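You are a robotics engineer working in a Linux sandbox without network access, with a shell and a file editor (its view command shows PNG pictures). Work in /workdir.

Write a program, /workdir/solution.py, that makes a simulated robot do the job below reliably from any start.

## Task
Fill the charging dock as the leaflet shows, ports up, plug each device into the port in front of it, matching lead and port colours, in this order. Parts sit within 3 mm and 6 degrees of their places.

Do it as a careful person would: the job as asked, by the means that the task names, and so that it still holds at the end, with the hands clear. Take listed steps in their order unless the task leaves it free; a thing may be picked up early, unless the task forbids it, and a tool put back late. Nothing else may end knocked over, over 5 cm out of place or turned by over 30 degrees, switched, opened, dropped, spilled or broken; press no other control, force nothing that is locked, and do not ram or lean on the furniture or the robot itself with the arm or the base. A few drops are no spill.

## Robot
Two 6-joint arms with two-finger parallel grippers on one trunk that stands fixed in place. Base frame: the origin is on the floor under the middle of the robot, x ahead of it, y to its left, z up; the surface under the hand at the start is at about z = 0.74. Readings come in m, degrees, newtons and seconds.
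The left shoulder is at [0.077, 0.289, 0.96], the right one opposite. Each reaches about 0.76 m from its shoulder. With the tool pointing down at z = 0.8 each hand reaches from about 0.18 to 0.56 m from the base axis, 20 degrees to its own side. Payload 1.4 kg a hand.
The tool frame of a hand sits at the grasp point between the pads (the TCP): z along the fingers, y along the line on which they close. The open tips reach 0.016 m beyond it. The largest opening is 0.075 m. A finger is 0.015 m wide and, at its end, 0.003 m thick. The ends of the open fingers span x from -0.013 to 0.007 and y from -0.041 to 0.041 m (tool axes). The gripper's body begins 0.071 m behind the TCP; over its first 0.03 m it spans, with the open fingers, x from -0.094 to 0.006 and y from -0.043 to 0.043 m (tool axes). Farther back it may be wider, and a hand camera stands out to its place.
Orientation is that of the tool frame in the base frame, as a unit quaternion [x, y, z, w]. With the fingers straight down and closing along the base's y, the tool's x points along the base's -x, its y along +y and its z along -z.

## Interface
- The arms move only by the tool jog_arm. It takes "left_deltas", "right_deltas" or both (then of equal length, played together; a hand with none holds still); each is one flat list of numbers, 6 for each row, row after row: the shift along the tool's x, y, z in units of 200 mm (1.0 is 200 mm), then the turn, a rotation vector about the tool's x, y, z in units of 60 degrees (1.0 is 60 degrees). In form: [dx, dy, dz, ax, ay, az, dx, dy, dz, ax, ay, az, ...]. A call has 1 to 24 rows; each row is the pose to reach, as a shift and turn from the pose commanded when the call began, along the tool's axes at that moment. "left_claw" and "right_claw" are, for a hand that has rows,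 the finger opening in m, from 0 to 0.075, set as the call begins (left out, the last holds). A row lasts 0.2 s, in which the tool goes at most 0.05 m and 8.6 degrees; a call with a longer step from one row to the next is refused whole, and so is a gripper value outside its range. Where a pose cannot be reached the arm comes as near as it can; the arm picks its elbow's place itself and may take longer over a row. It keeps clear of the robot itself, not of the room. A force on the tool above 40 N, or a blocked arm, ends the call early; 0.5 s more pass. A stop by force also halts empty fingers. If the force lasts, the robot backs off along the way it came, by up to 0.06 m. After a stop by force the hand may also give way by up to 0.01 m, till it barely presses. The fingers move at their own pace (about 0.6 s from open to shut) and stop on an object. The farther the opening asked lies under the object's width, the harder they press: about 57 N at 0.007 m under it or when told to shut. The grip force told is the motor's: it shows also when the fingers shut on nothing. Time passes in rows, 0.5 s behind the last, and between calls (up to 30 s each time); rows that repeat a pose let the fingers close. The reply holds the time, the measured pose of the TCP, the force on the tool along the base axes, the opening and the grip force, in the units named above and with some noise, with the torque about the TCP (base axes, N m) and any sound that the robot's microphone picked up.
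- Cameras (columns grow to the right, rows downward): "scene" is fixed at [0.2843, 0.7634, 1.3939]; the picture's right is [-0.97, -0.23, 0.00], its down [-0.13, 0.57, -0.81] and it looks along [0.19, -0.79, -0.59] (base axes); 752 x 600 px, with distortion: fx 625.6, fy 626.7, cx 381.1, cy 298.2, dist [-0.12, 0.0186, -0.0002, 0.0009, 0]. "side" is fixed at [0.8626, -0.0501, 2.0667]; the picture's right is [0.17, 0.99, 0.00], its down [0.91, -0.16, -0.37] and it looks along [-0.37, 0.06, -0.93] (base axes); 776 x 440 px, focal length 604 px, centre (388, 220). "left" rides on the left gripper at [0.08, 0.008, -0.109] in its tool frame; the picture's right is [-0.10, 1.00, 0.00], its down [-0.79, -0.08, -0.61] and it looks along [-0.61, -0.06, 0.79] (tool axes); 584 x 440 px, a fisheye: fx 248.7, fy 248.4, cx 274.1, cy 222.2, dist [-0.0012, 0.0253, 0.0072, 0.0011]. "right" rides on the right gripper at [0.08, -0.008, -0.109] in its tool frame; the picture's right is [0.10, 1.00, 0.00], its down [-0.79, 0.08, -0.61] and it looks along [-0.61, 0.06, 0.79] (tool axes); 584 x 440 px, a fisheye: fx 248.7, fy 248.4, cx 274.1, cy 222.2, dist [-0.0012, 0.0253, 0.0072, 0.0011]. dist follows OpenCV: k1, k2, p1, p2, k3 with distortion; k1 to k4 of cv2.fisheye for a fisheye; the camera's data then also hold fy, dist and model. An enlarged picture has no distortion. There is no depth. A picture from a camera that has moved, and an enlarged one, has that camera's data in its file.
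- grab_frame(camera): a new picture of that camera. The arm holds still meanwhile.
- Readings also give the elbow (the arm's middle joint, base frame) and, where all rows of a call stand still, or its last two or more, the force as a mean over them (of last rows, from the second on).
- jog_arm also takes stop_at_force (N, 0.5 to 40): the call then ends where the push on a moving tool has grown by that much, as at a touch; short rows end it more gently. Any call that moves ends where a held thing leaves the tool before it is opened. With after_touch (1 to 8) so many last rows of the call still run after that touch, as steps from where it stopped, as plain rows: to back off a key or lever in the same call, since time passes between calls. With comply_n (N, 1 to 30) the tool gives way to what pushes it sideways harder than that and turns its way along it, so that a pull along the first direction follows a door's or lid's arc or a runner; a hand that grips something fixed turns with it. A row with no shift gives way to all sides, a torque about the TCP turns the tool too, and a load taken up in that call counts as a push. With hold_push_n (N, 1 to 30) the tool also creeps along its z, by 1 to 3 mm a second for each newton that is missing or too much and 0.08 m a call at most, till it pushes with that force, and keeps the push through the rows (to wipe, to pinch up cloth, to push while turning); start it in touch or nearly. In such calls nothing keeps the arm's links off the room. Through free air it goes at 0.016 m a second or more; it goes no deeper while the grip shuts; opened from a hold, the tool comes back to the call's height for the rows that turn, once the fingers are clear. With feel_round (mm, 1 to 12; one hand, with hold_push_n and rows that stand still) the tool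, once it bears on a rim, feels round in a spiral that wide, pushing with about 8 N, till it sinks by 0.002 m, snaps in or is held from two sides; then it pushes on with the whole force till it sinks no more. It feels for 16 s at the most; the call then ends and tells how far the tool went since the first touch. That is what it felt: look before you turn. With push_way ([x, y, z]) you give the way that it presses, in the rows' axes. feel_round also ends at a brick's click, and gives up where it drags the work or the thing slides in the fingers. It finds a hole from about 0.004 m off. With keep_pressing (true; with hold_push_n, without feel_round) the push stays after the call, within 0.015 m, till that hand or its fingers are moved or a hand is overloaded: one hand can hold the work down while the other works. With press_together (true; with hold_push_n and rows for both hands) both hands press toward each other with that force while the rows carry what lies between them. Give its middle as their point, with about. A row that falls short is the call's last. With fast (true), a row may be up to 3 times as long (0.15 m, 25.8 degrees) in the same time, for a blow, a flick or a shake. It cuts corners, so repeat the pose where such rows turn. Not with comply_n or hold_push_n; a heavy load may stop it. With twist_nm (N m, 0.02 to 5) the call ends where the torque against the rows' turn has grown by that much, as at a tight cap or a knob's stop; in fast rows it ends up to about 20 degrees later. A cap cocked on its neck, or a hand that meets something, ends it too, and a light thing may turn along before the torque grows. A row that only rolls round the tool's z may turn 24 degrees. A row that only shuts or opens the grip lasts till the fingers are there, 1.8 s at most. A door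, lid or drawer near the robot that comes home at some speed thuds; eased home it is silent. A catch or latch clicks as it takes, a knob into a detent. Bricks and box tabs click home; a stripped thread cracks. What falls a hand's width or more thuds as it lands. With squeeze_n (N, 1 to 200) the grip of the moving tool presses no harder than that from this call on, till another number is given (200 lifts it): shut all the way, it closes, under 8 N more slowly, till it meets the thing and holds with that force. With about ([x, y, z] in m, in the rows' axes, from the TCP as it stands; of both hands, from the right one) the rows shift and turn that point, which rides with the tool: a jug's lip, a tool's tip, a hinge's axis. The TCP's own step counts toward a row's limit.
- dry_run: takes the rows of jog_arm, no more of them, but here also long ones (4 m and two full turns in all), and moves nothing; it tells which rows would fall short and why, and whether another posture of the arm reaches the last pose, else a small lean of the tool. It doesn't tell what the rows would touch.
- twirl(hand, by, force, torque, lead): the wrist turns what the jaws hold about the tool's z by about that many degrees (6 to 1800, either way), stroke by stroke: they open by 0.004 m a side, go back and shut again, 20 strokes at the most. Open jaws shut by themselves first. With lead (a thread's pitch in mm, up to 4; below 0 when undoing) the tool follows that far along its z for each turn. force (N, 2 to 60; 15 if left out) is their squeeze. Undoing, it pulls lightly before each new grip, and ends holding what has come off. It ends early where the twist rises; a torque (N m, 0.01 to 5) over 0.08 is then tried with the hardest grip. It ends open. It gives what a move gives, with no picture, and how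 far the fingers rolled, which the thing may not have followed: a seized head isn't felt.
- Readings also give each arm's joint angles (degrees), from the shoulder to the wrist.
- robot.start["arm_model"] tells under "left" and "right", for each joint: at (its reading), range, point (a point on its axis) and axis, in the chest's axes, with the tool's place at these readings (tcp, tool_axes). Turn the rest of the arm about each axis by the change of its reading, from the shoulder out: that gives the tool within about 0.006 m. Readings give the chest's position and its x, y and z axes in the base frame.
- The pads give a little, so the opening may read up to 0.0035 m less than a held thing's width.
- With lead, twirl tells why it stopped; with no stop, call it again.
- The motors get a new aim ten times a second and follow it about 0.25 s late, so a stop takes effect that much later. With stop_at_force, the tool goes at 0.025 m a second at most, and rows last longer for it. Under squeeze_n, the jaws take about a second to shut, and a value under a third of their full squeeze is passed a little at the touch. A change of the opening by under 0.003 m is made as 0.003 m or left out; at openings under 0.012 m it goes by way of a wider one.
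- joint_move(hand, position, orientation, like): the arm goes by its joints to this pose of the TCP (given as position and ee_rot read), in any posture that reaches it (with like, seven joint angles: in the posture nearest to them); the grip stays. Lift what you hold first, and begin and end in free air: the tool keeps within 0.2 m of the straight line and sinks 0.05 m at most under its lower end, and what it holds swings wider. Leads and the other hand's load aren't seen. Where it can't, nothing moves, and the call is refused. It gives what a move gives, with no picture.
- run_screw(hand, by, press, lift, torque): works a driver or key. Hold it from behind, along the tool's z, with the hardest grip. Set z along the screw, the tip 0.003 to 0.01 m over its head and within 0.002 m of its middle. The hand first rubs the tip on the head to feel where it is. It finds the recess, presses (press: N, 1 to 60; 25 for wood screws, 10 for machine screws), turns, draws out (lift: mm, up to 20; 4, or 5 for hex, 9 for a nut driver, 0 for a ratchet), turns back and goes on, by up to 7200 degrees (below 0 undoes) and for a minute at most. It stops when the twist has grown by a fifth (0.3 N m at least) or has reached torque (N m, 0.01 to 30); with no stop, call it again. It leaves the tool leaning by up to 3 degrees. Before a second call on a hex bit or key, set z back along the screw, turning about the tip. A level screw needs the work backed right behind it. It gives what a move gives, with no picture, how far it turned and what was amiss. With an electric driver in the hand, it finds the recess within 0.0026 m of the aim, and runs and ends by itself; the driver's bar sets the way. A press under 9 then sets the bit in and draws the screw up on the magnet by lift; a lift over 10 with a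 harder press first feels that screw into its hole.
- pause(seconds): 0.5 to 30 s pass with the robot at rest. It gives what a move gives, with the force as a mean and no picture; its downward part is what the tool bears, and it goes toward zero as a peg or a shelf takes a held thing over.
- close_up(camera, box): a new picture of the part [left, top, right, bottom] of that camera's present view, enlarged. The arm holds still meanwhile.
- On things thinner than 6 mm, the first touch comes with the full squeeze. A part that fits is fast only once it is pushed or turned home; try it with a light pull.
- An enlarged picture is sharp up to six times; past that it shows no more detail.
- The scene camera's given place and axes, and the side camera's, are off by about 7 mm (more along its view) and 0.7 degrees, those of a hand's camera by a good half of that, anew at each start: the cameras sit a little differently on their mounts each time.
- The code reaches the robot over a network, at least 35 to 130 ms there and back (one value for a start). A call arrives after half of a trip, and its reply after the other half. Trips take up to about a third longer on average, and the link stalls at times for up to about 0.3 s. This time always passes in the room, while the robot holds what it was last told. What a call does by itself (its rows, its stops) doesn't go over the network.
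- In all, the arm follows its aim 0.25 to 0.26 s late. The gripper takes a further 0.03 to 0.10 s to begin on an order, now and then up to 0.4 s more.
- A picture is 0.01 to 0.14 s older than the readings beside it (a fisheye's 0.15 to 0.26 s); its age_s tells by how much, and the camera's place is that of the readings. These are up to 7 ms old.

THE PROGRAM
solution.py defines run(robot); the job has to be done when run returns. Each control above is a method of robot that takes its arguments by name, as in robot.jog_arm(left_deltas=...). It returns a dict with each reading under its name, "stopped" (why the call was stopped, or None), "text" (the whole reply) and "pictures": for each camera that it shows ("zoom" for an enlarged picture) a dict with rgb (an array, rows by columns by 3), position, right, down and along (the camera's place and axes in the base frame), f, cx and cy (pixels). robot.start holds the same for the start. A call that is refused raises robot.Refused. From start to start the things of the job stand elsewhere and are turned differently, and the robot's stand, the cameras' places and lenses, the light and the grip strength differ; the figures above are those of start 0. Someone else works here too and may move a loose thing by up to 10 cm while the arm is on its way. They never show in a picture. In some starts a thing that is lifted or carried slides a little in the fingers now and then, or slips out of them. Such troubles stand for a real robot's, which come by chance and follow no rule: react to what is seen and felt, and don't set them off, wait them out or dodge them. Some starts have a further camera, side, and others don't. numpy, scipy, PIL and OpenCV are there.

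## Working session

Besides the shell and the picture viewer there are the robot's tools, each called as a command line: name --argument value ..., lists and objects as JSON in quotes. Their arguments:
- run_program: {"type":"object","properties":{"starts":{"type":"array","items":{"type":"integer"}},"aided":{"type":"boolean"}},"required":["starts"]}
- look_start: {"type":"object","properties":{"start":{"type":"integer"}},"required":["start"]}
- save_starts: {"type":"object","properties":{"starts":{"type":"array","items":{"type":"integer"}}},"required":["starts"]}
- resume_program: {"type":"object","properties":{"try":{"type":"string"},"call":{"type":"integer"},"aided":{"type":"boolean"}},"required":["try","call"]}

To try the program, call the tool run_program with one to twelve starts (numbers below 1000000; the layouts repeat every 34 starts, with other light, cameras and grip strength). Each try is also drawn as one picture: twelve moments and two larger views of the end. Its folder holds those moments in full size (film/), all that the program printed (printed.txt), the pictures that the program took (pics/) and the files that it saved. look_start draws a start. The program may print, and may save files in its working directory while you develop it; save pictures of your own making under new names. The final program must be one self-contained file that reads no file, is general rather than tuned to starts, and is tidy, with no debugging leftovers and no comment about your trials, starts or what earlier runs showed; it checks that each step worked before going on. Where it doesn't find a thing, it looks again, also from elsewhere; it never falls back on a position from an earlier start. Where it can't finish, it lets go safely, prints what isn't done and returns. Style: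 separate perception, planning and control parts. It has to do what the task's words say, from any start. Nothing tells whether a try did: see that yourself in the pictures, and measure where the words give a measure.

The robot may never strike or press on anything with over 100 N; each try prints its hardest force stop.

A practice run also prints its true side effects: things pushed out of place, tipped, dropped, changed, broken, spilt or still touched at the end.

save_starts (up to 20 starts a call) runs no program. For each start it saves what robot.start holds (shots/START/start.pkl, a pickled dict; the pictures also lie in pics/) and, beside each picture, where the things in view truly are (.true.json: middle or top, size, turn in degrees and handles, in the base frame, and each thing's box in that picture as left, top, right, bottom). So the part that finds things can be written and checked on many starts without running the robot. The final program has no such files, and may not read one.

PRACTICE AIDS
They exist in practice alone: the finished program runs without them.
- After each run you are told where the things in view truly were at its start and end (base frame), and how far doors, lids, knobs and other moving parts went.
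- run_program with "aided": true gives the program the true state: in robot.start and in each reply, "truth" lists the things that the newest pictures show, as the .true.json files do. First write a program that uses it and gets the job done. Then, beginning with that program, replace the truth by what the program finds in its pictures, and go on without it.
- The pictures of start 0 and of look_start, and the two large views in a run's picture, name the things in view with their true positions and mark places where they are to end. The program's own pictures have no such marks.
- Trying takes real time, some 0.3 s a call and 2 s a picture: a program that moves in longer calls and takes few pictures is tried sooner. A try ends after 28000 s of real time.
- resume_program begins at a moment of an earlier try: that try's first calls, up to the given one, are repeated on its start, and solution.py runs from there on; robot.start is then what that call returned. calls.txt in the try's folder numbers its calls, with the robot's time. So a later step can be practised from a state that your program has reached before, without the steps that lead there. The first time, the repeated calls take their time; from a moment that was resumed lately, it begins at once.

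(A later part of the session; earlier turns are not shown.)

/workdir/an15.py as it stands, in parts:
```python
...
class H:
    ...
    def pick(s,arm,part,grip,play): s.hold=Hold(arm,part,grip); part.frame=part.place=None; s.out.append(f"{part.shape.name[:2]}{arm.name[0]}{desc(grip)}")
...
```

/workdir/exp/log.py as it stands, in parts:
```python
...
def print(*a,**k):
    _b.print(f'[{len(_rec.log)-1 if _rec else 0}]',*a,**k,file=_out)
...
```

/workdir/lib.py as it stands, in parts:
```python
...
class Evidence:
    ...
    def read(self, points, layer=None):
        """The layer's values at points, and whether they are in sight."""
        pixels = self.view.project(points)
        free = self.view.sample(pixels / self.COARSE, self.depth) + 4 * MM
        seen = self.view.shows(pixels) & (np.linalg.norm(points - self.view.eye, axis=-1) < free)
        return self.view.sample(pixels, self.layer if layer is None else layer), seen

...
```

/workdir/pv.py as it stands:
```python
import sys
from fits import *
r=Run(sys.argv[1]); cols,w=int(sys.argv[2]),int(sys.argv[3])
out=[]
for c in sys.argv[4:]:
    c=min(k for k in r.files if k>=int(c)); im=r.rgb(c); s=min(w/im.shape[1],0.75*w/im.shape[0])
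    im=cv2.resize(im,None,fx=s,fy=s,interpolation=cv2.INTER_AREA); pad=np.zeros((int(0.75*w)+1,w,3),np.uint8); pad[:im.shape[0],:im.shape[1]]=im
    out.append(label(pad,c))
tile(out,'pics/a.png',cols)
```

```bash
cd /workdir && cat src/54_plan.py; sed -n 60,139p src/10_parts.py
```

```text
# ======================================================================
# Planning: keeping clear
# ======================================================================

PAD = np.array([0, 0, 8 * MM])


@dataclass
class Load:
    """What a hand carries: points in the tool frame, a length of lead that hangs down, and where a lead is tied."""
    points: np.ndarray
    hanging: float = 0.0
    tether: np.ndarray = None
    leash: float = 0.0

    def spare(self, tools):
        """How much farther from its tether the hand could go."""
        return np.inf if self.tether is None else self.leash - np.linalg.norm(tools[..., :3, 3] - self.tether, axis=-1)


NO_LOAD = Load(np.zeros((0, 3)))


def hand_spheres(openings):
    """Centres and radii of spheres that cover the hand at one or more openings, with least to spare at the fingertips."""
    groups = []
    for z, opening in itertools.product((15.5, 11, 6, 0, -6, -12, -19, -27, -35, -44, -53, -62, -71), np.ravel(openings)):
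        points = np.vstack(finger_section(z, opening, 3 + int((16 - z) / 12)))
        groups.append((points / MM, np.clip((10 - z) / 12, 0, 5)))
    groups += [(lattice((-80, -56, -32, -8), (-36, -12, 12, 36), [-86]), 22), (lattice([-44], [0], (-120, -150, -185)), 40),
               (lattice(range(0, 80, 13), (-5, 5), [-118]), 10), (lattice([87], (-9, 9), [-118]), 19)]
    return (np.vstack([points for points, _ in groups]) * MM,
            np.concatenate([np.full(len(points), radius) for points, radius in groups]) * MM)


class Planner:
    """Tests poses of one arm against the things around it and finds ways between them.

    `mishaps` are the poses in which the arm has had a setback.
    """

    MARGIN = 16 * MM
    EFFORT = np.array([1.0, 0.8, 0.6, 0.5, 0.5, 0.35])
    EXIT_SLOPES = np.array([0.15, 0.5, 0.15])

    def __init__(self, chain, calibration):
        self.chain, self.calibration = chain, calibration
        self.random, self.mishaps = np.random.default_rng(0), []

    def slack(self, tools):
        return self.chain.slack(self.calibration.reading_for(tools))

    def angles_for(self, tools):
        return self.chain.solve(self.calibration.reading_for(tools))[0]

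    def tools_at(self, angles):
        return self.calibration.true_tool(self.chain.forward(angles))

    def reluctance(self, tools):
        """A fee for poses like those of earlier mishaps."""
        gaps = (apart(mishap, tools) for mishap in self.mishaps)
        return sum((3.0 * (distance < 0.05) * (angle < 20) for distance, angle in gaps), np.zeros(tools.shape[:-2]))

    def toward(self, start, goal):
        """As much of the short way from one pose to another as is within reach. The turn is given up before the shift."""
        start, goal = start @ pose(PAD), goal @ pose(PAD)
        shares = np.repeat([(1, 1), (1, 0.6), (1, 0.3), (1, 0), (0.5, 0), (0, 0)], 3, 1)
        tools = nudged(start, shares * gap(start, goal)) @ pose(-PAD)
        return tools[np.minimum(self.slack(tools), 3).argmax()]

    def solids(self, tool, opening):
        """The arm's links, its wrist and then its gripper at a pose."""
        joints, axes, _ = self.calibration.bent(self.calibration.posture(self.calibration.reading_for(tool)))
        crossing = (tool @ self.chain.crossing)[:3]
        bones = [*joints[:3], self.chain.crook(joints, axes), joints[3], crossing, crossing + 0.055 * self.chain.side * axes[4]]
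        rods = [Solid.rod(start, end, 0.09) for start, end in zip(bones, bones[1:])]
        return rods + [solid.placed(tool) for solid in [*WRIST_SOLIDS, *gripper_solids(opening)]]

    def rooms(self, tools, obstacles, opening, load=NO_LOAD):
        """How far the arm and its load stay from the table and the solids, from the canopies and from the end of the leash."""
        hand, radii = hand_spheres(opening)
        joints, axes, _ = self.chain.links(self.chain.solve(tools)[0])
        forearm = np.linspace(self.chain.crook(joints, axes), joints[:, 3], 6, axis=1)[:, 2:]
        motor = (tools @ self.chain.crossing)[:, None, :3] + 0.06 * self.chain.side * axes[:, 4:5]
        lead = tools[:, None, :3, 3] - np.arange(load.hanging - 0.025, 0, -0.02)[:, None] * Z
        centres = np.concatenate([apply(tools, np.vstack([hand, load.points])), forearm, motor, lead], 1)
        radii = np.r_[radii, np.zeros(len(load.points)), np.full(5, 0.047), np.full(lead.shape[1], 0.025)]
        radii = np.broadcast_to(radii, centres.shape[:2])
        hard, soft = centres[..., 2] - TABLE_Z - radii, np.full(radii.shape, np.inf)
        for obstacle in obstacles:
            low, high = obstacle.corners.min(0), obstacle.corners.max(0)
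            near = np.maximum(low - centres, centres - high).max(-1) < radii + 2 * self.MARGIN
            room = soft if isinstance(obstacle, Canopy) else hard
            room[near] = np.minimum(room[near], obstacle.distance(centres[near]) - radii[near])
        return np.minimum(np.broadcast_arrays(hard.min(1), soft.min(1), load.spare(tools)), 2 * self.MARGIN).T

    def clearance(self, tools, obstacles, opening, load=NO_LOAD):
        return self.rooms(tools, obstacles, opening, load).min(1)

    def sweep(self, start, goal, step, degrees):
        """Tool poses on the straight way between two sets of joint angles, without the first."""
        coarse = self.tools_at(np.linspace(start, goal, 13))
        distance, angle = apart(coarse[:-1], coarse[1:])
        count = int(12 * max(distance.max() / step, angle.max() / degrees)) + 1
        return self.tools_at(np.linspace(start, goal, count + 1)[1:])

    def route(self, start, goal, obstacles, opening, load=NO_LOAD):
        """Joint angles of the corners of a free way between two tool poses. It brushes cords only if it has to."""
        if self.slack(goal) < 0 or load.spare(goal) < -0.04:
            raise Setback("a pose is out of reach")
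        solids = [obstacle for obstacle in obstacles if isinstance(obstacle, Solid)]
        for heeded, scatter in ((obstacles, 0.6), (obstacles, 1.0), (solids, 0.6), (solids, 1.0), (solids, 1.5), (solids, 1.5)):
            corners = self.find_way(np.array([start, goal]), scatter, heeded, opening, load)
            if corners is not None:
                if heeded is solids and len(solids) < len(obstacles): print("  BRUSH", start[:3, 3] * 1000, goal[:3, 3] * 1000)
                return corners
        self.mishaps.append(goal)
        raise Setback("no free way for the arm")

    def find_way(self, ends, scatter, *setting):
        """The shortest way between two poses, by some random stopovers, on which the room grows as it leaves either end."""
        tight, end_slack = self.rooms(ends, *setting)[:, None], self.slack(ends).min()

        def free(a, b):
            tools = self.sweep(a, b, 12 * MM, 4.0)
            reach = np.array([distance + 0.002 * angle for distance, angle in (apart(end, tools) for end in ends)])
            needed = np.minimum(self.MARGIN, np.min(tight + self.EXIT_SLOPES * reach[..., None], 0)) - np.array([1.5, 8, 8]) * MM
            return self.slack(tools).min() > min(1.0, end_slack - 0.5) and np.all(self.rooms(tools, *setting) > needed)

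        nodes = self.angles_for(ends)
        if free(*nodes):
            return nodes
        nodes = np.vstack([nodes, self.stopovers(ends, scatter, *setting)])
        cost = np.linalg.norm((nodes[:, None] - nodes) * self.EFFORT, axis=-1) + 8.0
        cost[0, 1] = cost[1, 0] = 0
        known = set()
        for _ in range(120):
            lengths, before = dijkstra(cost, indices=1, return_predecessors=True)
            if np.isinf(lengths[0]):
                break
            path = [0]
            while path[-1] != 1:
                path.append(before[path[-1]])
            for a, b in zip(path, path[1:]):
                if (a, b) not in known and not free(nodes[a], nodes[b]):
                    cost[a, b] = cost[b, a] = 0
                    break
                known.add((a, b))
            else:
                return nodes[path]
        return None

    def stopovers(self, ends, scatter, *setting):
        """Free postures above both ends of a way and around its middle."""
        lifts = lattice((0, -0.03, -0.07, -0.12), [0], (0.025, 0.05, 0.09, 0.14, 0.2))
        above = np.concatenate([shifted(end, lifts) for end in ends])
        a, b = self.angles_for(ends)
        angles = a + self.random.random((300, 1)) * (b - a)
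        angles += scatter * (self.random.normal(size=(300, 6)) * (8, 12, 14, 18, 10, 18) + (0, -10, 0, -8, 0, 0))
        tools = np.concatenate([above, self.tools_at(np.clip(angles, *self.chain.limits.T))])
        tools = tools[self.slack(tools) > 3]
        tools = tools[self.clearance(tools, *setting) > self.MARGIN]
        return self.angles_for(tools[:80])

    def viewpoints(self, target, distances, solids, opening, elevation):
        """Free tool poses from which the camera looks down on a point, ahead of the fingers."""
        count = 2500
        draw = lambda low, high: self.random.uniform(low, high, count)
        bearing = heading(target - self.chain.root)
        rotations = turn(Z, bearing) @ turn(X, draw(-30, 30)) @ hand_rotation(draw(-85, 85) - 0.4 * bearing, draw(-20, 55))
        sights = dot(rotations, (turn(-Y, draw(-2, 22)) @ Z)[:, None])
        eyes = target - sights * draw(*distances)[:, None]
        tools = pose(eyes - rotations @ self.calibration.mount[:3, 3], rotations)
        tools = tools[(self.slack(tools) > 7) & (-sights[:, 2] > np.sin(np.radians(elevation)))][:400]
        return tools[self.clearance(tools, solids, opening) > self.MARGIN] if len(tools) else tools
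    """A loose part. Its frame sits at the end that goes in first, with the dock's axes when it is in place.

    `cover` are solids that go with it and may hide it.
    """
    name: str
    blocks: list
    has_port: bool = False
    cover: tuple = ()

    @property
    def body(self):
        return self.blocks[0]

    @property
    def size(self):
        return np.r_[self.body.size[:2], self.body.centre[2] + self.body.size[2] / 2]

    @property
    def is_plug(self):
        return len(self.blocks) > 1

    @property
    def tip(self):
        """The length of a plug's metal end."""
        return self.blocks[1].size[2]

    @property
    def marks(self):
        """Points that tell a plug's ends apart, each with 1 where the lead's colour shows and 0 where not."""
        if not self.is_plug:
            return np.zeros((0, 4))
        behind = [(0, 0, self.size[2] + z * MM, 1) for z in (2.5, 6, 9.5)]
        return np.array(behind + [(0, 0, z * MM, 0) for z in (-4, -2, 3)])

    def solid(self, frame):
        return Solid.box(frame @ pose(self.size[2] / 2 * Z), self.size)

    def skin(self):
        """Points all over the part's edges and faces."""
        points = lattice(*(np.linspace(-0.5, 0.5, int(extent / (9 * MM)) + 2) for extent in self.size))
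        return (points[np.abs(points).max(1) == 0.5] + 0.5 * Z) * self.size


DIVIDER = Shape("divider", [Block.upright(55.5, 4.5, 0, 60, 1.3, "grey")])
RACK = Shape("rack", [Block.upright(80, 219, 0, 20.5, 0.3, "wood")])
RACK_SLOTS = pose(lattice([0], np.arange(-88, 93, 36), [5]) * MM)
DEVICES = (
    Shape("phone", [Block.upright(59, 10, 0, 124, 2, "black")], True),
    Shape("big battery pack", [Block.upright(58, 26, 0, 104, 2.5, "white")], True),
    Shape("slim battery pack", [Block.upright(46, 17, 0, 92, 2, "pink")], True),
    Shape("speaker", [Block.upright(40, 32, 0, 80, 2.5, "teal")], True),
)
WIDE_PLUGS = tuple(Shape(f"wide {colour} plug", [Block.upright(9, 16.8, 8.7, 34.4, 1.6, colour),
                                                 Block.upright(4.5, 12, 0, 8.7, 0.4, "")]) for colour in COLOURS)
NARROW_PLUGS = tuple(Shape(f"narrow {colour} plug", [Block.upright(7.5, 12.9, 6.5, 32.2, 1.3, colour),
                                                     Block.upright(2.7, 8.4, 0, 6.5, 0.4, "")]) for colour in COLOURS)


# The gripper, in the tool frame: a finger's reach toward -x and its thickness at each z, in millimetres.
FINGER_Z, FINGER_BACK, FINGER_THICKNESS = (-71, -62, -12, 15.5), (-94, -85, -31, -5), (28, 28, 7.7, 3)
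FINGER_FRONT = 6
WIDE_OPEN = 0.075
PALM = Solid.box(pose((-0.044, 0, -0.086)), (0.1, 0.1, 0.03))
WRIST_SOLIDS = [Solid.box(pose((-0.044, 0, -0.16)), (0.075, 0.075, 0.13)),
                Solid.box(pose((0.05, 0, -0.118)), (0.11, 0.04, 0.035))]
ROBOT_STAND = [Solid.box(pose((0.06, y, 0.9)), (0.15, 0.14, 0.32)) for y in (-0.295, 0.295)]
ROBOT_STAND += [Solid.box(pose((-0.02, 0, 0.8)), (0.37, 0.9, 0.2)), Solid.box(pose((-0.1, 0, 1.3)), (0.16, 0.2, 1.0))]


def finger_section(z, opening, across=2):
    """Points around both fingers at one depth."""
    xs = np.linspace(np.interp(z, FINGER_Z, FINGER_BACK), FINGER_FRONT, across)
    points = lattice(xs, (0, np.interp(z, FINGER_Z, FINGER_THICKNESS)), [z]) * MM + opening / 2 * Y
    return points, points * (1, -1, 1)


def gripper_solids(opening):
    sections = [finger_section(z, opening) for z in FINGER_Z]
    return [PALM] + [Solid.hull(np.vstack([section[side] for section in chosen]))
                     for side in (0, 1) for chosen in (sections[:3], sections[2:])]
```

```bash
cd /workdir && grep SETBACK runs/055_start{107,108,109,110,111,112,114,115,116,117}/out.txt | sed 's/runs.055_start//;s/.out.txt//' | cut -c1-150
```

```text
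107:[595] SETBACK the fingers missed the red lead
108:[1263] SETBACK the fingers missed the narrow yellow plug
109:[1121] SETBACK the narrow yellow plug is not in the hand as it should be
109:[1157] SETBACK the right arm was stopped: out of reach
110:[510] SETBACK the divider does not go in
110:[911] SETBACK the divider does not go in
110:[1595] SETBACK the divider does not go in
110:[2009] SETBACK no way for the divider
110:[2045] SETBACK no way for the divider
110:[2071] SETBACK no way for the divider
110:[2097] SETBACK no way for the divider
110:[2134] SETBACK the divider is not where it was
110:[2160] SETBACK no way for the divider
110:[2239] SETBACK no free way for the arm
110:[2240] SETBACK no free way for the arm
110:[2819] SETBACK the fingers missed the blue lead
111:[1060] SETBACK the wide yellow plug does not go in
112:[437] SETBACK no way for the big battery pack
112:[458] SETBACK no way for the big battery pack
112:[794] SETBACK the fingers missed the narrow white plug
114:[138] SETBACK the left arm was stopped: stopped in row 3 (left hand): the held thing left the tool; the commanded pose is now the measured one
114:[176] SETBACK the divider is not where it was
114:[686] SETBACK the divider does not go in
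114:[1103] SETBACK the divider does not go in
114:[1741] SETBACK the divider does not go in
114:[2158] SETBACK the divider does not go in
114:[2688] SETBACK the divider does not go in
114:[2689] SETBACK no place for the divider
114:[2690] SETBACK no place for the divider
114:[2889] SETBACK no way for the divider
114:[2916] SETBACK no way for the divider
115:[922] SETBACK no way for the narrow white plug
115:[1046] SETBACK the right arm was stopped: stopped in row 1 (right hand): the held thing left the tool; the commanded pose is now the measured one
115:[1229] SETBACK the fingers missed the yellow lead
116:[1235] SETBACK the right hand missed the narrow yellow plug
117:[501] SETBACK the phone is not in the hand as it should be
```

```bash
cd /workdir && cat > an112.py <<'E'
import re,glob,sys,numpy as np
for b in sys.argv[1:]:
    rows=[]
    for d in sorted(glob.glob(f'runs/{b}_start*')):
        L=open(d+'/out.txt').read().split('\n'); cur=None; pick=None
        for l in L:
            if ' PICK ' in l: pick=l; cur=None
            elif ' PUT ' in l and pick and 'plug' not in pick:
                cur=dict(d=d.split('start')[1],call=l.split(']')[0][1:],pick=pick.split('PICK')[1][:52],taps=0,downs=0,put=l.split('PUT')[1][:36]); rows.append(cur)
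            elif cur and ' tap ' in l: cur['taps']+=1
            elif cur and ' down ' in l: cur['downs']+=1
    t=np.array([r['taps'] for r in rows if r['taps']])
    print(b,len(t),'taps hist',np.bincount(np.minimum(t,8))[1:])
    for r in rows:
        if r['taps']>7: print('   ',*r.values())
E
python3 an112.py 028 029 036 048 049 055; ls -d src_*
```

```text
028 118 taps hist [86 21  2  2  0  1  1  5]
    37 198  divider 11.0 left [ 62.55 -10.    -0.  ] 0.016 10 1  1.7 True [503.44  69.8  760.  ]
    38 101  divider 8.0 left [  5.77 -53.     0.  ] 0.016 9 1  1.0 True [ 495.47 -168.74  760.  ]
    41 210  divider 9.7 left [-98.12 -40.     0.  ] 0.016 31 1  0.7 True [494.34 -76.13 760.  ]
    45 134  divider 6.1 left [-13.42 -30.     0.  ] 0.016 9 1  0.4 True [498.73 -58.57 760.  ]
    47 327  divider 5.5 left [  0.   -19.94  -2.66] 0.016 8 1  0.3 True [506.91  15.97 760.  ]
029 113 taps hist [80 19  4  0  2  2  0  6]
    64 72  divider 7.1 left [  1.71 -53.     0.  ] 0.016 9 1  0.3 True [ 507.04 -110.27  760.  ]
    64 156  divider 6.4 left [  1.71 -40.     0.  ] 0.016 8 2  0.3 True [507.15 -54.27 760.  ]
    64 415  phone 5.6 left [  1.71 -20.     0.  ] 0.016 22 1  0.4 True [507.44  85.73 754.  ]
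    65 133  divider 5.5 right [  0.61 -20.06   0.27] 0.016 9 1  0.3 True [ 499.28 -200.62  760.  ]
    67 101  divider 6.3 left [  2.13 -30.     0.  ] 0.016 8 1  0.7 True [505.12 -57.44 760.  ]
    68 188  divider 9.5 left [-96.83 -40.     0.  ] 0.016 29 1  0.3 True [514.18  50.66 760.  ]
036 120 taps hist [85 25  0  3  0  1  1  5]
    72 151  divider 6.8 left [  5.51 -40.     0.  ] 0.016 16 1  0.7 True [497.   -93.08 760.  ]
    72 297  divider 6.1 left [  5.51 -30.     0.  ] 0.016 8 1  0.5 True [497.1  -37.08 760.  ]
    73 80  divider 6.0 right [ 13.1 -30.    0. ] 0.016 16 1  0.2 True [ 543.97 -309.85  760.  ]
    80 75  divider 6.9 right [ 27.07 -53.    -0.  ] 0.016 9 1  0.2 True [ 548.73 -214.33  760.  ]
    80 294  divider 6.7 left [ 27.07 -40.    -0.  ] 0.016 13 1  0.7 True [549.18 -46.33 760.  ]
048 102 taps hist [66 22  3  2  1  3  0  5]
    82 148  divider 7.7 left [ -0.45 -53.    -0.  ] 0.016 9 1  0.8 True [ 503.69 -166.53  760.  ]
    84 135  divider 7.7 left [-10.42 -53.     0.  ] 0.016 9 1  1.0 True [ 510.63 -116.06  760.  ]
    84 238  divider 6.8 left [-10.42 -40.     0.  ] 0.016 13 1  0.6 True [510.52 -60.06 760.  ]
    85 338  divider 6.0 left [ -8.49 -30.    -0.  ] 0.016 10 1  0.4 True [510.47 -49.79 760.  ]
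    86 200  divider 9.6 left [-102.37  -40.      0.  ] 0.016 9 1  0.3 True [504.29 103.98 760.  ]
049 126 taps hist [86 22  1  1  2  2  2 10]
    100 191  divider 6.9 left [ -1.14 -53.     0.  ] 0.016 13 1  0.3 True [ 495.18 -115.85  760.  ]
    101 387  phone 5.6 left [  2.69 -20.     0.  ] 0.016 8 1  0.4 True [502.36  62.16 754.  ]
    104 73  divider 7.0 left [  9.83 -53.    -0.  ] 0.016 9 1  0.3 True [ 515.79 -134.75  760.  ]
    104 163  divider 6.3 left [  9.83 -30.    -0.  ] 0.016 8 1  0.6 True [515.62 -78.75 760.  ]
    105 98  divider 5.8 right [  0.31 -19.92  -0.28] 0.016 8 1  0.3 True [ 501.57 -164.95  760.  ]
    94 137  divider 7.1 right [ 15.15 -53.     0.  ] 0.016 8 1  0.3 True [ 513.81 -119.28  760.  ]
    96 196  divider 14.4 left [95.71 12.   -0.  ] 0.016 49 0  1.6 True [555.29   6.87 760.  ]
    96 604  divider 14.4 left [95.71 12.   -0.  ] 0.016 38 2  5.0 True [555.29   6.87 760.  ]
    97 75  divider 7.5 right [ -1.82 -53.     0.  ] 0.016 9 1  0.3 True [ 493.86 -212.54  760.  ]
    99 244  divider 10.8 left [-84.04 -53.     0.  ] 0.016 17 6  5.2 False [499.2 -41.6 760. ]
055 143 taps hist [89 31  2  0  3  2  2 14]
    106 362  big battery pack 7.0 left [-45.65 -53.03   0.  ] 0. 45 1  0.3 True [ 494.82 -107.57  754.  ]
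    108 367  phone 5.6 right [  8.47 -20.    -0.  ] 0.016 14 1  0.3 True [ 504.17 -116.35  754.  ]
    110 101  divider 5.5 right [  0.17 -19.91   0.19] 0.016 49 0  0.3 True [ 501.98 -253.63  760.  ]
    110 511  divider 5.5 right [  0.17 -19.91   0.19] 0.016 49 0  3.3 True [ 501.98 -253.63  760.  ]
    110 912  divider 5.5 right [  0.17 -19.91   0.19] 0.016 31 3  5.4 False [501.11 -29.63 760.  ]
    110 1197  divider 5.5 right [  0.17 -19.91   0.19] 0.016 49 0  6.2 True [ 501.98 -253.63  760.  ]
    110 1673  divider 6.8 right [ -0.47 -52.98   1.11] 0.016 19 5  0.3 True [ 501.98 -253.63  760.  ]
    112 144  divider 5.9 left [ -8.69 -20.     0.  ] 0.016 13 1  0.7 True [495.53  -8.72 760.  ]
    114 216  divider 12.0 left [ 27.85 -40.     0.  ] 0.016 49 0  5.9 False [556.77 -32.66 760.  ]
    114 687  divider 12.0 left [ 27.85 -40.     0.  ] 0.016 43 1  8.9 False [556.77 -32.66 760.  ]
    114 1185  divider 6.1 right [ -0.19 -30.45  -0.03] 0.016 9 1  0.3 True [ 556.93 -144.66  760.  ]
    114 1275  divider 15.4 left [ 27.62 -30.     0.  ] 0.016 49 0  9.8 False [556.68  23.34 760.  ]
    114 1742  divider 15.4 left [ 27.62 -30.     0.  ] 0.016 43 2  12.2 False [556.77 -32.66 760.  ]
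    114 2214  divider 14.8 right [ 27.05 -53.     0.  ] 0.016 49 0  8.2 False [556.77 -32.66 760.  ]
src_049
src_055
src_ctx10
src_ctx11
src_ctx12
src_ctx13
src_ctx14
src_ctx17
src_ctx6
src_ctx7
src_ctx8
src_ctx9
src_old
```

```bash
cd /workdir && awk -F'[][]' '$2<=175' runs/055_start110/out.txt | grep -v "home " | cut -c1-140; cat src/30_dock.py | head -30;  sed -n 1,58p src/10_parts.py
```

```text
[5] register scene 0.42032967032967034 [ 35.09 -47.39 -70.2   -3.16  -2.72  -0.48]
[6] register side 0.9974093264248705 [ 2.86 -3.97  3.22 -0.24 -0.08  0.06]
[12] sight 0.99 [  9.16 -40.13  27.63  -5.73  -1.58   2.34]
[14] sight 0.96 [ 4.26 -4.97 -2.45 -0.12 -0.93 -0.85]
[16] sight 0.99 [-6.41  8.02  1.24  0.67 -0.04  0.35]
[18] sight 1.0 [-3.53  0.88  0.29  0.37  0.5   0.44]
[20] sight 0.96 [-3.43 -0.28  1.04  0.18  0.23  0.25]
[22] sight 0.99 [-0.91 -0.71  1.21 -0.   -0.18 -0.1 ]
[24] sight 0.97 [ 0.85  1.01 -0.71 -0.06  0.05  0.05]
[26] sight 0.93 [ 0.12  1.91  0.59 -0.07  0.12  0.18]
[34] sight 0.8 [-5.87 -6.18  2.01  0.76  1.37  1.07]
[36] sight 0.99 [ 0.09  0.08  0.11 -0.06  0.16  0.01]
[38] sight 1.0 [-1.92  2.09  0.73  0.11  0.33  0.2 ]
[40] sight 0.99 [-1.29 -0.43 -2.86  0.36  0.33  0.01]
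[42] sight 1.0 [-0.59  0.83 -0.44 -0.06  0.16  0.19]
[44] sight 0.95 [-0.76  1.1  -0.48  0.17  0.26  0.05]
[46] sight 0.96 [ 0.38 -1.66 -0.44 -0.06 -0.11  0.11]
[48] sight 0.99 [-0.32 -1.09 -0.13 -0.08  0.07 -0.03]
[68] rack 0.69 0.68 [490.99 151.93 739.95] -23.28493054040341
[68] find speaker [(np.float64(1.3), array([629.94, -61.72, 739.68])), (np.float64(0.43), array([805.74, -36.86, 739.94])), (np.float64(0.38
[68] find slim battery pack [(np.float64(0.99), array([369.53, 352.03, 734.18])), (np.float64(0.89), array([372.98, 351.67, 739.73])), (np.f
[68] find big battery pack [(np.float64(1.37), array([ 580.68, -132.22,  739.62])), (np.float64(0.74), array([749.49, 105.34, 740.  ])), (np
[68] PICK divider 10.7 left [-23.28 -30.     0.  ] 0.016
[71]    anchor 0.79 110 [ 1.41  2.71 -0.5   0.16 -0.33 -0.33]
[71]   measure divider 0.86 38 1.0 [-0.02 -0.25  0.    0.16 -0.03  0.43]
[74]   gripped 4.0 4.500000000000001 [-1.3 -0.7 -0.8]
[75] PUT 5.1 False [501.11 -29.63 760.  ]
[78]    anchor 0.97 113 [ 0.96  2.01 -1.41  0.05 -0.19  0.18]
[79]    anchor 0.16 17 [-0.18  0.53  1.03  0.02 -0.05  0.02]
[79]   gauge divider 1 0.68 30 1.0 [ 0.84  0.04  0.5   0.08 -0.33  0.54]
[79]   align [-1.   -2.76 12.51 -0.2  -0.26  0.23]
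[84]    anchor 0.88 99 [ 0.02 -0.03  0.09  0.07 -0.05  0.06]
[85]    anchor 0.12 15 [-0.21  0.48  0.91  0.03 -0.05  0.02]
[85]   gauge divider 1 0.82 36 0.98 [ 0.13 -0.03  0.05 -0.07 -0.06  0.11]
[88]   tap [0. 0.] [ 0.23 -0.68 -4.91 -0.09  0.1   0.1 ] [-0.2  1.   1. ]
[89]   down [-0.24 -1.14 -0.05 -0.55 -0.61  0.09] [ 3.3 -3.3  5.2]
[93]    anchor 0.84 105 [-1.44 -2.6   0.84 -0.01  0.11 -0.23]
[93]   measure divider 0.91 40 1.0 [0.11 0.15 0.12 0.18 0.09 0.02]
[93] PICK divider 5.5 right [  0.17 -19.91   0.19] 0.016
[97]    anchor 0.85 102 [ 0.21 -0.41 -0.81 -0.08 -0.04 -0.06]
[97]   measure divider 0.98 43 1.0 [ 0.03 -0.18  0.04 -0.34 -0.01 -0.92]
[100]   gripped 4.0 4.500000000000001 [ 0.3 -0.2  0.5]
[101] PUT 0.3 True [ 501.98 -253.63  760.  ]
[104]    anchor 0.9 99 [ 0.4  -0.18 -0.6  -0.01 -0.08  0.05]
[105]    anchor 0.56 132 [ 2.21 -1.21  0.66 -0.01  0.01 -0.08]
[105]   gauge divider 2 0.58 60 0.98 [-0.23 -0.3  -0.7  -0.48 -0.25 -0.16]
[105]   align [-0.86 -1.28 10.11 -0.56 -0.14 -0.27]
[110]    anchor 0.99 106 [ 0.45 -0.84  0.28  0.05 -0.08 -0.07]
[111]    anchor 0.54 124 [ 2.22 -1.22  0.66 -0.01 -0.01 -0.09]
[111]   gauge divider 2 0.61 63 0.98 [-3.91 -0.07  0.61  0.05  0.81  0.21]
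[115]   tap [0. 0.] [ 0.78 -0.08 -2.11 -0.11 -0.03  0.01] [1.6 0.7 9.4]
[122]   tap [-0.9  0. ] [-0.11 -0.38 -1.79 -0.11 -0.14  0.01] [-0.8  0.8  7.9]
[129]   tap [0.45 0.78] [ 0.78  1.01 -2.11 -0.02 -0.03  0.15] [-1.8 -0.5  9.2]
[136]   tap [ 0.45 -0.78] [ 0.48 -0.89 -1.9  -0.11 -0.03  0.01] [2.8 0.7 7.9]
[143]   tap [0.9 0. ] [ 1.37  0.   -1.61 -0.14 -0.03  0.12] [3.7 0.2 7.2]
[150]   tap [-0.45  0.78] [-0.01  0.1  -2.   -0.13 -0.14  0.12] [ 2.   0.2 10. ]
[159]   tap [-0.45 -0.78] [-0.11 -0.88 -1.99 -0.11 -0.14  0.01] [ 2.3 -0.8 10.1]
[161]    anchor 0.9 96 [-0.57  0.53 -0.41 -0.06 -0.02  0.06]
[162]    anchor 0.54 126 [ 2.25 -0.97  0.6  -0.01  0.05 -0.05]
[162]   gauge divider 2 0.61 64 0.98 [-0.7   0.06 -0.98  0.29 -0.36  0.05]
[162]   align [-0.35 -1.14  8.49  0.18 -0.34  0.07]
[167]    anchor 0.91 96 [ 0.41  0.79  0.2  -0.04  0.01  0.06]
[168]    anchor 0.55 124 [ 2.21 -1.07  0.56 -0.    0.03 -0.06]
[168]   gauge divider 2 0.6 63 0.98 [ 0.25 -0.    1.08  0.02  0.24 -0.14]
[171]   tap [0. 0.] [ 0.01 -0.27 -1.46 -0.1   0.21 -0.05] [0.4 0.2 9.5]
Traceback (most recent call last):
  File "solution.py", line 2416, in close_views
  File "solution.py", line 2185, in look
    return self.posed(self.robot.close_up(camera=self.name, box=box)["pictures"]["zoom"])
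                      ~~~~~~~~~~~~~~~~~~~^^^^^^^^^^^^^^^^^^^^^^^^^^^
  File "solution.py", line 3396, in call
    if _tm.time()-_T0>_LIMIT: raise KeyboardInterrupt
                              ^^^^^^^^^^^^^^^^^^^^^^^
KeyboardInterrupt

# ======================================================================
# Perception: the dock
# ======================================================================

def dock_edges():
    parts = [Edges.rectangle((0, 0, 0), DOCK_SIZE, corner=2 * MM, step=5 * MM)]
    for y in SLOT_Y:
        parts.append(Edges.rectangle((ROW_X, y, 0), SLOT_SIZE, "hole", "dock", MM, 4 * MM))
    for y, size, colour in zip(BAY_Y, POCKET_SIZES, COLOURS):
        parts.append(Edges.rectangle((ROW_X, y, 0), size, "hole", "dock", MM, 4 * MM))
        parts.append(Edges.rectangle((PORT_X, y, 0), RING_SIZE, colour, "dock", 5.5 * MM))
        parts.append(Edges.rectangle((PORT_X, y, 0), (20 * MM, 26 * MM), "dock", colour, 1.5 * MM))
    return Edges.join(parts)


def rack_edges():
    top = RACK.size[2] * Z
    parts = [Edges.rectangle(top, RACK.size, corner=2 * MM, step=5 * MM)]
    for slot, size in zip(RACK_SLOTS, [(61, 11.5)] + [(58, 7)] * 5):
        parts.append(Edges.rectangle(top + slot[1, 3] * Y, np.array(size) * MM, "hole", "wood", MM, 3 * MM))
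    return Edges.join(parts)


DOCK_EDGES, RACK_EDGES = dock_edges(), rack_edges()


def search_dock(view, rise=0.0):
    """Slides the pattern of the port rings over a level view; gives a score and a pose."""
    step, top = 2 * MM, TABLE_Z + DOCK_SIZE[2] + rise

# ======================================================================
# The parts, by their own measures
# ======================================================================
# Dock frame: origin in the middle of the top face, x from the ports to the pockets,
# y toward the red port, z up.

DOCK_SIZE = np.array([140, 260, 36]) * MM
DOCK_SOLIDS = [Solid.box(pose(-DOCK_SIZE[2] / 2 * Z), DOCK_SIZE), Solid.box(pose((0, 0, -0.032)), (0.026, 0.306, 0.008))]
ROW_X = 27 * MM
PORT_X = -43 * MM
SLOT_Y = np.array([112, 56, 0, -56, -112]) * MM
BAY_Y = np.array([84, 28, -28, -84]) * MM
SLOT_SIZE = np.array([56.7, 5.7]) * MM
POCKET_SIZES = np.array([[60.2, 11.3], [59.2, 27.2], [47.2, 18.2], [41.2, 33.2]]) * MM
SLOT_DEPTH, POCKET_DEPTH = 16 * MM, 22 * MM
COLOURS = ("red", "white", "blue", "yellow")
RING_SIZE = np.array([30, 36, 1]) * MM
SOCKET_RIM, SOCKET_HOLE = np.array([(5.2, 11.0), (3.8, 9.7)]) * MM
CORD_RADIUS, LEAD_LENGTH, LEASH = 1.75 * MM, 0.38, 0.26


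@dataclass
class Tint:
    """A colour as multiples of the table's red, green and blue, and how far its logarithms stray."""
    ratios: tuple
    hue_spread: float = 0.22
    shade_spread: float = 0.45


TINTS = {
    "table": Tint((1.0, 1.0, 1.0), 0.025), "dock": Tint((0.43, 0.47, 0.58)), "hole": Tint((0.15, 0.16, 0.2)),
    "red": Tint((1.0, 0.38, 0.35), 0.25), "white": Tint((0.98, 1.005, 1.07), 0.033, 0.4),
    "blue": Tint((0.3, 0.62, 1.25), 0.3), "yellow": Tint((1.15, 1.0, 0.38), 0.25),
    "teal": Tint((0.25, 0.5, 0.55), 0.2), "pink": Tint((0.86, 0.64, 0.72), 0.08),
    "grey": Tint((0.66, 0.675, 0.725), 0.04), "shining grey": Tint((1.08, 1.14, 1.32), 0.04, 0.2),
    "black": Tint((0.17, 0.17, 0.17), 0.3, 0.7), "wood": Tint((0.84, 0.71, 0.55), 0.06), "finger": Tint((0.3, 0.3, 0.33)),
}


@dataclass
class Block:
    """A box with rounded edges."""
    centre: np.ndarray
    size: np.ndarray
    rounding: float
    tint: str

    @staticmethod
    def upright(x, y, low, high, rounding, tint):
        """A block on the z axis; measures in millimetres."""
        return Block(np.array([0, 0, low + high]) / 2 * MM, np.array([x, y, high - low]) * MM, rounding * MM, tint)

    def solid(self):
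        return Solid.box(pose(self.centre), self.size)


@dataclass(eq=False)
```

```bash
cd /workdir && grep -h -H "register" runs/0{28,29,36,48,49,55}_start*/out.txt | awk '{ if ($4<0.8) print }' | sed 's/runs.//;s/.out.txt//' | cut -c1-140; grep -h "register" runs/0{28,29,36,48,49,55}_start*/out.txt | wc -l; sed -n 28,60p src/30_dock.py; python3 pv.py 055_start110 2 700 5 105
```

```text
028_start52:[6] register scene 0.7784974093264249 [-1.7  -8.52  1.95 -0.49 -0.24 -0.16]
029_start64:[5] register scene 0.0 [  1.67 -11.31   1.69   2.7    0.4   -0.01]
036_start77:[4] register scene 0.7642487046632125 [ -0.35   1.81 -24.54   0.17  -0.09  -0.01]
036_start78:[5] register scene 0.0 [ 547.52 -130.29  189.28   -0.    -32.05  -22.06]
048_start82:[4] register scene 0.7406832298136646 [-3.11  4.75 -4.83  0.27  0.19 -0.24]
048_start86:[10] register side 0.0 [ 24.97   8.27 -10.88   0.    -0.98  -0.75]
048_start93:[5] register side 0.0 [-0.35  2.08 -2.84  0.    0.23  0.17]
049_start105:[5] register scene 0.0 [-22.95   8.85  -2.96   0.6   -1.26   3.58]
055_start110:[5] register scene 0.42032967032967034 [ 35.09 -47.39 -70.2   -3.16  -2.72  -0.48]
144
def search_dock(view, rise=0.0):
    """Slides the pattern of the port rings over a level view; gives a score and a pose."""
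    step, top = 2 * MM, TABLE_Z + DOCK_SIZE[2] + rise
    grid = level_grid((0.15, 0.85), (-0.55, 0.4), top, step)
    pixels = view.project(grid)
    ratios = view.sample(pixels) / view.table
    shown = view.shows(pixels)
    layers = {name: likeness(ratios, name) * shown for name in ("red", "blue", "yellow")}
    layers["white"] = np.clip(ratios.min(-1) - 0.4, 0, 0.6) * shown
    layers["dock"] = likeness(ratios, "dock") * shown
    ring = np.array([(x, y) for x in (-12.5, 12.5) for y in (-12, -4, 4, 12)]
                    + [(x, y) for x in (-6, 6) for y in (-15.5, 15.5)]) * MM
    around = np.array([(-21, 0), (21, 0), (0, -27), (0, 27), (-6, -7), (6, 7)]) * MM
    size = np.array(grid.shape[:2]) - 160

    def mean_at(name, spots, yaw):
        cells = np.rint(spots @ turn(Z, yaw)[:2, :2].T / step).astype(int) + 80
        return sum(layers[name][i:i + size[0], j:j + size[1]] for i, j in cells) / len(cells)

    best = (0.0, None)
    for yaw in np.arange(-45, 46, 3.0):
        score = sum(np.sqrt(mean_at(name, ring + (PORT_X, y), yaw) * mean_at("dock", around + (PORT_X, y), yaw))
                    * (0.4 if name == "white" else 1.0) for name, y in zip(COLOURS, BAY_Y))
        i, j = np.unravel_index(score.argmax(), score.shape)
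        if score[i, j] > best[0]:
            best = (float(score[i, j]), flat_pose(*grid[i + 80, j + 80], yaw))
    return best
```

View /workdir/pics/a.png

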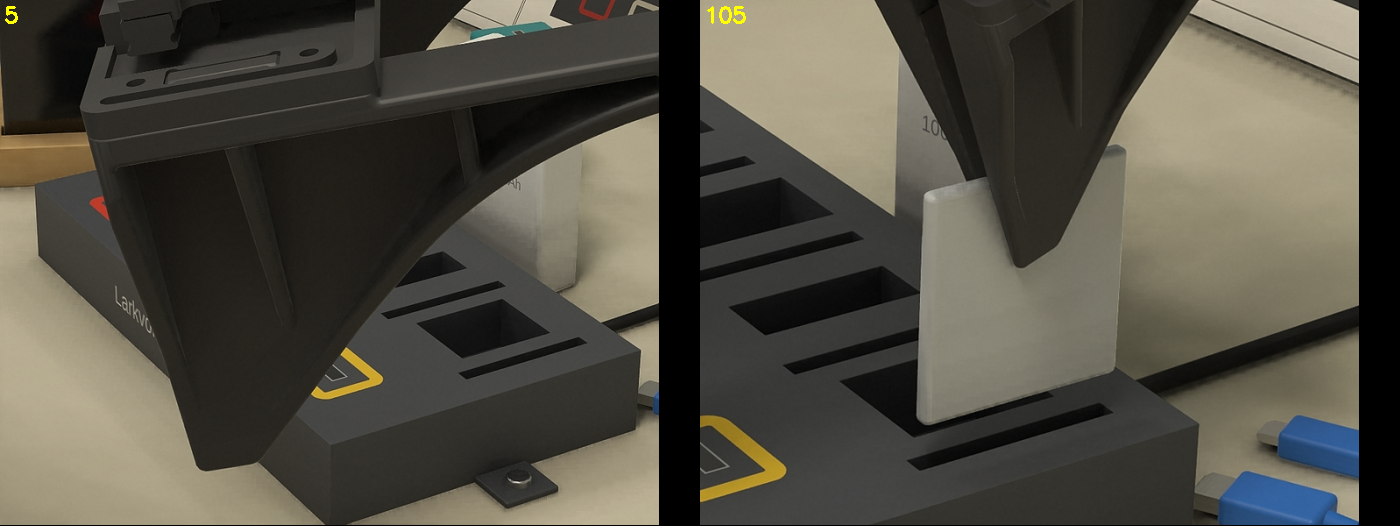

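```bash
cd /workdir && cat > an113.py <<'E'
import re,glob,sys,numpy as np
F=lambda s:[float(x) for x in re.findall(r'-?\d+\.?\d*(?:e-?\d+)?',s)]
for b in sys.argv[1:]:
    rows=[]
    for d in sorted(glob.glob(f'runs/{b}_start*')):
        L=open(d+'/out.txt').read().split('\n'); cur=None; pick=None
        for l in L:
            if ' PICK ' in l: pick=l; cur=None
            elif ' PUT ' in l and pick and 'plug' not in pick:
                p=pick.split('PICK')[1]
                cur=dict(d=b+'_'+d.split('start')[1],call=l.split(']')[0][1:],pick=p.split()[0][:5]+(' L ' if 'left' in p else ' R ')+str([round(x) for x in F(p.split('[')[1])[:2]]),taps=[],g=[],a=[]); rows.append(cur)
            elif cur and ' tap ' in l: cur['taps'].append(F(l.split('tap')[1])[:5])
            elif cur and ' gauge ' in l: cur['g'].append(F(l.split('gauge')[1]))
            elif cur and ' anchor ' in l: cur['a'].append(F(l.split('anchor')[1])[0])
    for r in rows:
        if len(r['taps'])>5:
            ok=[(k,t[2],t[3]) for k,t in enumerate(r['taps']) if t[4]<-3.7]
            g=np.array(r['g'])
            print(r['d'],r['call'],r['pick'],len(r['taps']),'ok',ok[:2],'views',int(np.median(g[:,0])),'sup',g[:,1].mean().round(2),'anch',r['a'][:3],'dx',np.cumsum(g[:,4]).round(1)[[0,1,2,-1]] if len(g)>2 else '')
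E
python3 an113.py 028 029 036 048 049 055 | cut -c1-190
```

```text
028_37 198 divid L [63, -10] 10 ok [(9, -0.09, -0.52)] views 2 sup 0.86 anch [0.87, 0.99, 0.74] dx [-0.  -0.1  0.   0.1]
028_38 101 divid L [6, -53] 9 ok [(8, -1.19, -0.69)] views 2 sup 0.64 anch [0.87, 0.95, 1.0] dx [-2.4 -2.5 -2.4 -2.2]
028_41 210 divid L [-98, -40] 31 ok [(30, 1.04, 2.01)] views 2 sup 0.7 anch [0.89, 0.97, 0.9] dx [-0.2  0.4  0.3  0.4]
028_45 134 divid L [-13, -30] 9 ok [(8, -0.26, -0.5)] views 2 sup 0.74 anch [0.9, 0.98, 0.88] dx [0.3 0.5 0.4 0.4]
028_47 76 divid R [0, -54] 7 ok [(6, -0.23, -0.75)] views 2 sup 0.71 anch [0.92, 0.89, 0.89] dx [16.2 16.3 15.5 15.5]
028_47 327 divid L [0, -20] 8 ok [(7, -0.42, -0.19)] views 3 sup 0.84 anch [0.74, 0.9, 0.85] dx [ 1.7 -2.9  1.8  2. ]
028_48 238 divid L [-91, -40] 6 ok [(5, -0.62, 0.03)] views 1 sup 0.79 anch [0.92, 0.89, 0.88] dx 
029_64 72 divid L [2, -53] 9 ok [(8, -0.42, -0.33)] views 1 sup 0.77 anch [1.0, 0.97, 0.99] dx [0.2 0.2 0.3 0.3]
029_64 156 divid L [2, -40] 8 ok [(5, -2.9, 1.69), (7, -2.48, 2.23)] views 1 sup 0.83 anch [0.9, 0.93, 0.91] dx [-12.5 -12.5 -12.5 -12.6]
029_64 415 phone L [2, -20] 22 ok [(21, 0.3, 0.59)] views 1 sup 0.78 anch [0.47, 0.54, 0.56] dx [-2.2 -4.6 -4.2  1.8]
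029_65 133 divid R [1, -20] 9 ok [(8, -0.35, 0.39)] views 2 sup 0.8 anch [0.82, 0.87, 0.89] dx [-0.   0.   0.1  0. ]
029_65 298 divid L [-84, -40] 6 ok [(5, -0.47, 1.3)] views 2 sup 0.66 anch [0.93, 0.82, 0.94] dx 
029_66 358 big L [-6, -40] 6 ok [(4, -2.06, 2.32), (5, -0.11, -0.27)] views 2 sup 0.72 anch [0.37, 0.99, 0.39] dx [-2.7  4.2 34.6 32.5]
029_67 101 divid L [2, -30] 8 ok [(7, -0.72, -0.51)] views 2 sup 0.75 anch [0.9, 0.91, 0.9] dx [-1.9 -2.  -1.9 -1.9]
029_68 188 divid L [-97, -40] 29 ok [(28, -0.07, -0.43)] views 3 sup 0.61 anch [0.95, 0.94, 0.93] dx [-0.3  0.  -0.1 -0.3]
036_71 133 divid L [-28, -30] 6 ok [(5, -0.56, 0.05)] views 2 sup 0.7 anch [0.83, 0.82, 0.82] dx 
036_72 151 divid L [6, -40] 16 ok [(15, -1.34, 0.19)] views 1 sup 0.78 anch [0.84, 0.8, 0.87] dx [-0.9 -1.  -1.  -1. ]
036_72 297 divid L [6, -30] 8 ok [(7, -0.43, -0.32)] views 1 sup 0.8 anch [0.89, 0.87, 0.86] dx [0.5 0.4 0.4 0.5]
036_73 80 divid R [13, -30] 16 ok [(15, -0.63, -0.68)] views 2 sup 0.78 anch [0.97, 1.0, 0.98] dx [-2.3 -2.4 -2.3 -2.3]
036_75 147 divid L [-6, -53] 7 ok [(6, -0.2, -0.5)] views 3 sup 0.68 anch [0.77, 0.95, 0.97] dx 
036_80 75 divid R [27, -53] 9 ok [(8, -0.38, -0.8)] views 2 sup 0.79 anch [0.93, 0.89, 0.95] dx [-1.6 -1.7 -1.6 -1.9]
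036_80 294 divid L [27, -40] 13 ok [(12, -0.1, 1.59)] views 1 sup 0.74 anch [0.89, 0.98, 0.85] dx [-0.5 -0.4 -0.6 -0.4]
048_82 148 divid L [0, -53] 9 ok [(8, -0.17, 0.41)] views 2 sup 0.72 anch [0.95, 0.93, 0.93] dx [-0.9 -1.  -1.  -1.1]
048_83 194 divid R [0, -20] 6 ok [(5, 0.12, -0.5)] views 2 sup 0.8 anch [0.79, 0.88, 0.86] dx 
048_84 135 divid L [-10, -53] 9 ok [(8, -0.71, -1.26)] views 2 sup 0.82 anch [0.91, 0.88, 1.0] dx [0.7 1.  0.9 1. ]
048_84 238 divid L [-10, -40] 13 ok [(12, -0.76, 0.71)] views 1 sup 0.74 anch [0.87, 0.92, 0.89] dx [-1.4 -1.  -1.  -1.4]
048_85 338 divid L [-8, -30] 10 ok [(9, 0.1, 0.57)] views 2 sup 0.76 anch [0.79, 0.99, 0.75] dx [-0.9 -0.8 -0.8 -0.8]
048_86 200 divid L [-102, -40] 9 ok [(8, -0.05, 0.1)] views 1 sup 0.68 anch [0.91, 0.27, 0.94] dx [-0.5 -0.6 -0.7 -0.5]
048_89 71 divid L [-22, -53] 6 ok [(5, 0.15, 1.33)] views 3 sup 0.67 anch [0.96, 0.88, 1.0] dx 
048_89 136 divid L [-22, -30] 6 ok [(5, -0.86, -0.05)] views 2 sup 0.71 anch [0.91, 0.89, 0.9] dx 
049_100 191 divid L [-1, -53] 13 ok [(12, -0.98, 0.62)] views 2 sup 0.79 anch [0.87, 0.92, 0.85] dx [-1.3 -1.4 -1.4 -1.4]
049_100 381 divid L [-2, -30] 6 ok [(5, 0.01, 1.62)] views 2 sup 0.72 anch [0.73, 0.83, 0.85] dx 
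049_101 100 divid L [3, -30] 6 ok [(5, -0.48, 0.48)] views 2 sup 0.88 anch [0.91, 0.97, 0.82] dx 
049_101 387 phone L [3, -20] 8 ok [(7, -0.84, 0.06)] views 2 sup 0.65 anch [0.47, 0.88, 0.43] dx [ 0.2 -2.6  1.   0.3]
049_104 73 divid L [10, -53] 9 ok [(8, -1.37, -0.32)] views 2 sup 0.74 anch [0.9, 0.94, 0.9] dx [-0.7 -0.8 -0.8 -0.8]
049_104 163 divid L [10, -30] 8 ok [(7, 0.21, -0.04)] views 2 sup 0.69 anch [0.91, 0.96, 0.87] dx [-0.4 -0.  -0.  -0.1]
049_105 98 divid R [0, -20] 8 ok [(7, -0.14, -0.59)] views 2 sup 0.75 anch [0.94, 0.95, 0.89] dx [0.8 0.8 0.9 0.8]
049_94 137 divid R [15, -53] 8 ok [(7, -0.13, 0.17)] views 2 sup 0.79 anch [0.89, 0.98, 0.94] dx [-1.  -1.1 -1.2 -1.2]
049_96 196 divid L [96, 12] 49 ok [] views 2 sup 0.72 anch [0.25, 0.79, 0.32] dx [-0.3 -0.3 -0.2  0.1]
049_96 604 divid L [96, 12] 38 ok [(36, -0.63, 0.18), (37, 0.24, 0.16)] views 2 sup 0.75 anch [0.25, 0.8, 0.33] dx [ 0.   0.   0.  -0.1]
049_97 75 divid R [-2, -53] 9 ok [(8, -0.53, 0.1)] views 2 sup 0.75 anch [0.84, 0.98, 0.97] dx [-2.8 -2.8 -3.1 -3. ]
049_99 171 divid L [-84, -53] 7 ok [(6, -5.24, 9.14)] views 1 sup 0.67 anch [0.95, 0.24, 0.18] dx [0.6 0.5 0.5 0.5]
049_99 244 divid L [-84, -53] 17 ok [(0, -0.22, -0.07), (3, 0.94, 0.46)] views 2 sup 0.73 anch [0.82, 0.36, 0.97] dx [-0.2 -0.  -0.2 -0.2]
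049_99 648 divid R [-1, -20] 7 ok [(6, 0.24, -0.94)] views 2 sup 0.83 anch [0.9, 0.97, 0.89] dx 
055_106 362 big L [-46, -53] 45 ok [(44, 3.69, 0.93)] views 2 sup 0.74 anch [0.48, 0.79, 0.49] dx [ 1.   1.7  2.1 -1.9]
055_108 367 phone R [8, -20] 14 ok [(13, -2.86, -0.27)] views 2 sup 0.62 anch [0.49, 0.89, 0.46] dx [ 2.4 -1.   2.1  0.3]
055_110 101 divid R [0, -20] 49 ok [] views 2 sup 0.6 anch [0.9, 0.56, 0.99] dx [-0.2 -4.1 -4.8 -5. ]
055_110 511 divid R [0, -20] 49 ok [] views 2 sup 0.61 anch [0.9, 0.54, 0.91] dx [-0.1  0.   0.1 -0.5]
055_110 912 divid R [0, -20] 31 ok [(28, 0.68, -0.13), (29, 1.1, 0.75)] views 1 sup 0.63 anch [1.0, 0.52, 0.99] dx [-0.2 -0.2 -0.2 -3. ]
055_110 1197 divid R [0, -20] 49 ok [] views 2 sup 0.62 anch [0.99, 0.56, 1.0] dx [3.1 3.1 2.9 2.8]
055_110 1673 divid R [0, -53] 19 ok [(14, 0.25, -0.34), (15, 0.6, -0.48)] views 2 sup 0.57 anch [0.89, 0.56, 1.0] dx [-1.6 -3.3 -4.9 -4.6]
055_112 144 divid L [-9, -20] 13 ok [(12, -0.43, 0.87)] views 3 sup 0.69 anch [0.9, 0.88, 0.97] dx [-0.9 -2.3 -0.9 -1.3]
055_112 486 big L [32, -30] 6 ok [(5, -0.19, -1.81)] views 2 sup 0.74 anch [0.4, 0.94, 0.39] dx 
055_114 216 divid L [28, -40] 49 ok [] views 2 sup 0.76 anch [0.71, 0.76, 0.74] dx [ 0.2  0.4  0.2 -4.5]
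055_114 687 divid L [28, -40] 43 ok [(42, -0.45, 1.78)] views 2 sup 0.76 anch [0.79, 0.81, 0.75] dx [-1.2 -1.3 -2.8 -7.4]
055_114 1185 divid R [0, -30] 9 ok [(8, -0.62, 0.27)] views 2 sup 0.76 anch [0.9, 0.82, 0.9] dx [-0.1  0.2 -0.  -0. ]
055_114 1275 divid L [28, -30] 49 ok [] views 2 sup 0.89 anch [1.0, 0.72, 1.0] dx [ 1.5  1.5  0.1 -6.7]
055_114 1742 divid L [28, -30] 43 ok [(33, -1.88, 3.58), (35, -3.41, 0.94)] views 2 sup 0.72 anch [0.65, 0.82, 0.7] dx [-1.3 -1.1 -0.9 -5.7]
055_114 2214 divid R [27, -53] 49 ok [] views 2 sup 0.81 anch [0.97, 0.98, 0.98] dx [ 0.   0.1 -0.2 -9.5]
055_115 73 divid L [-1, -20] 7 ok [(6, -0.66, -0.74)] views 2 sup 0.76 anch [0.99, 1.0, 1.0] dx 
055_115 145 divid R [0, -30] 7 ok [(6, -0.49, -0.54)] views 2 sup 0.88 anch [0.93, 0.95, 0.99] dx 
055_116 74 divid R [0, -53] 6 ok [(5, 0.61, 1.06)] views 2 sup 0.68 anch [0.98, 0.97, 0.87] dx 
```

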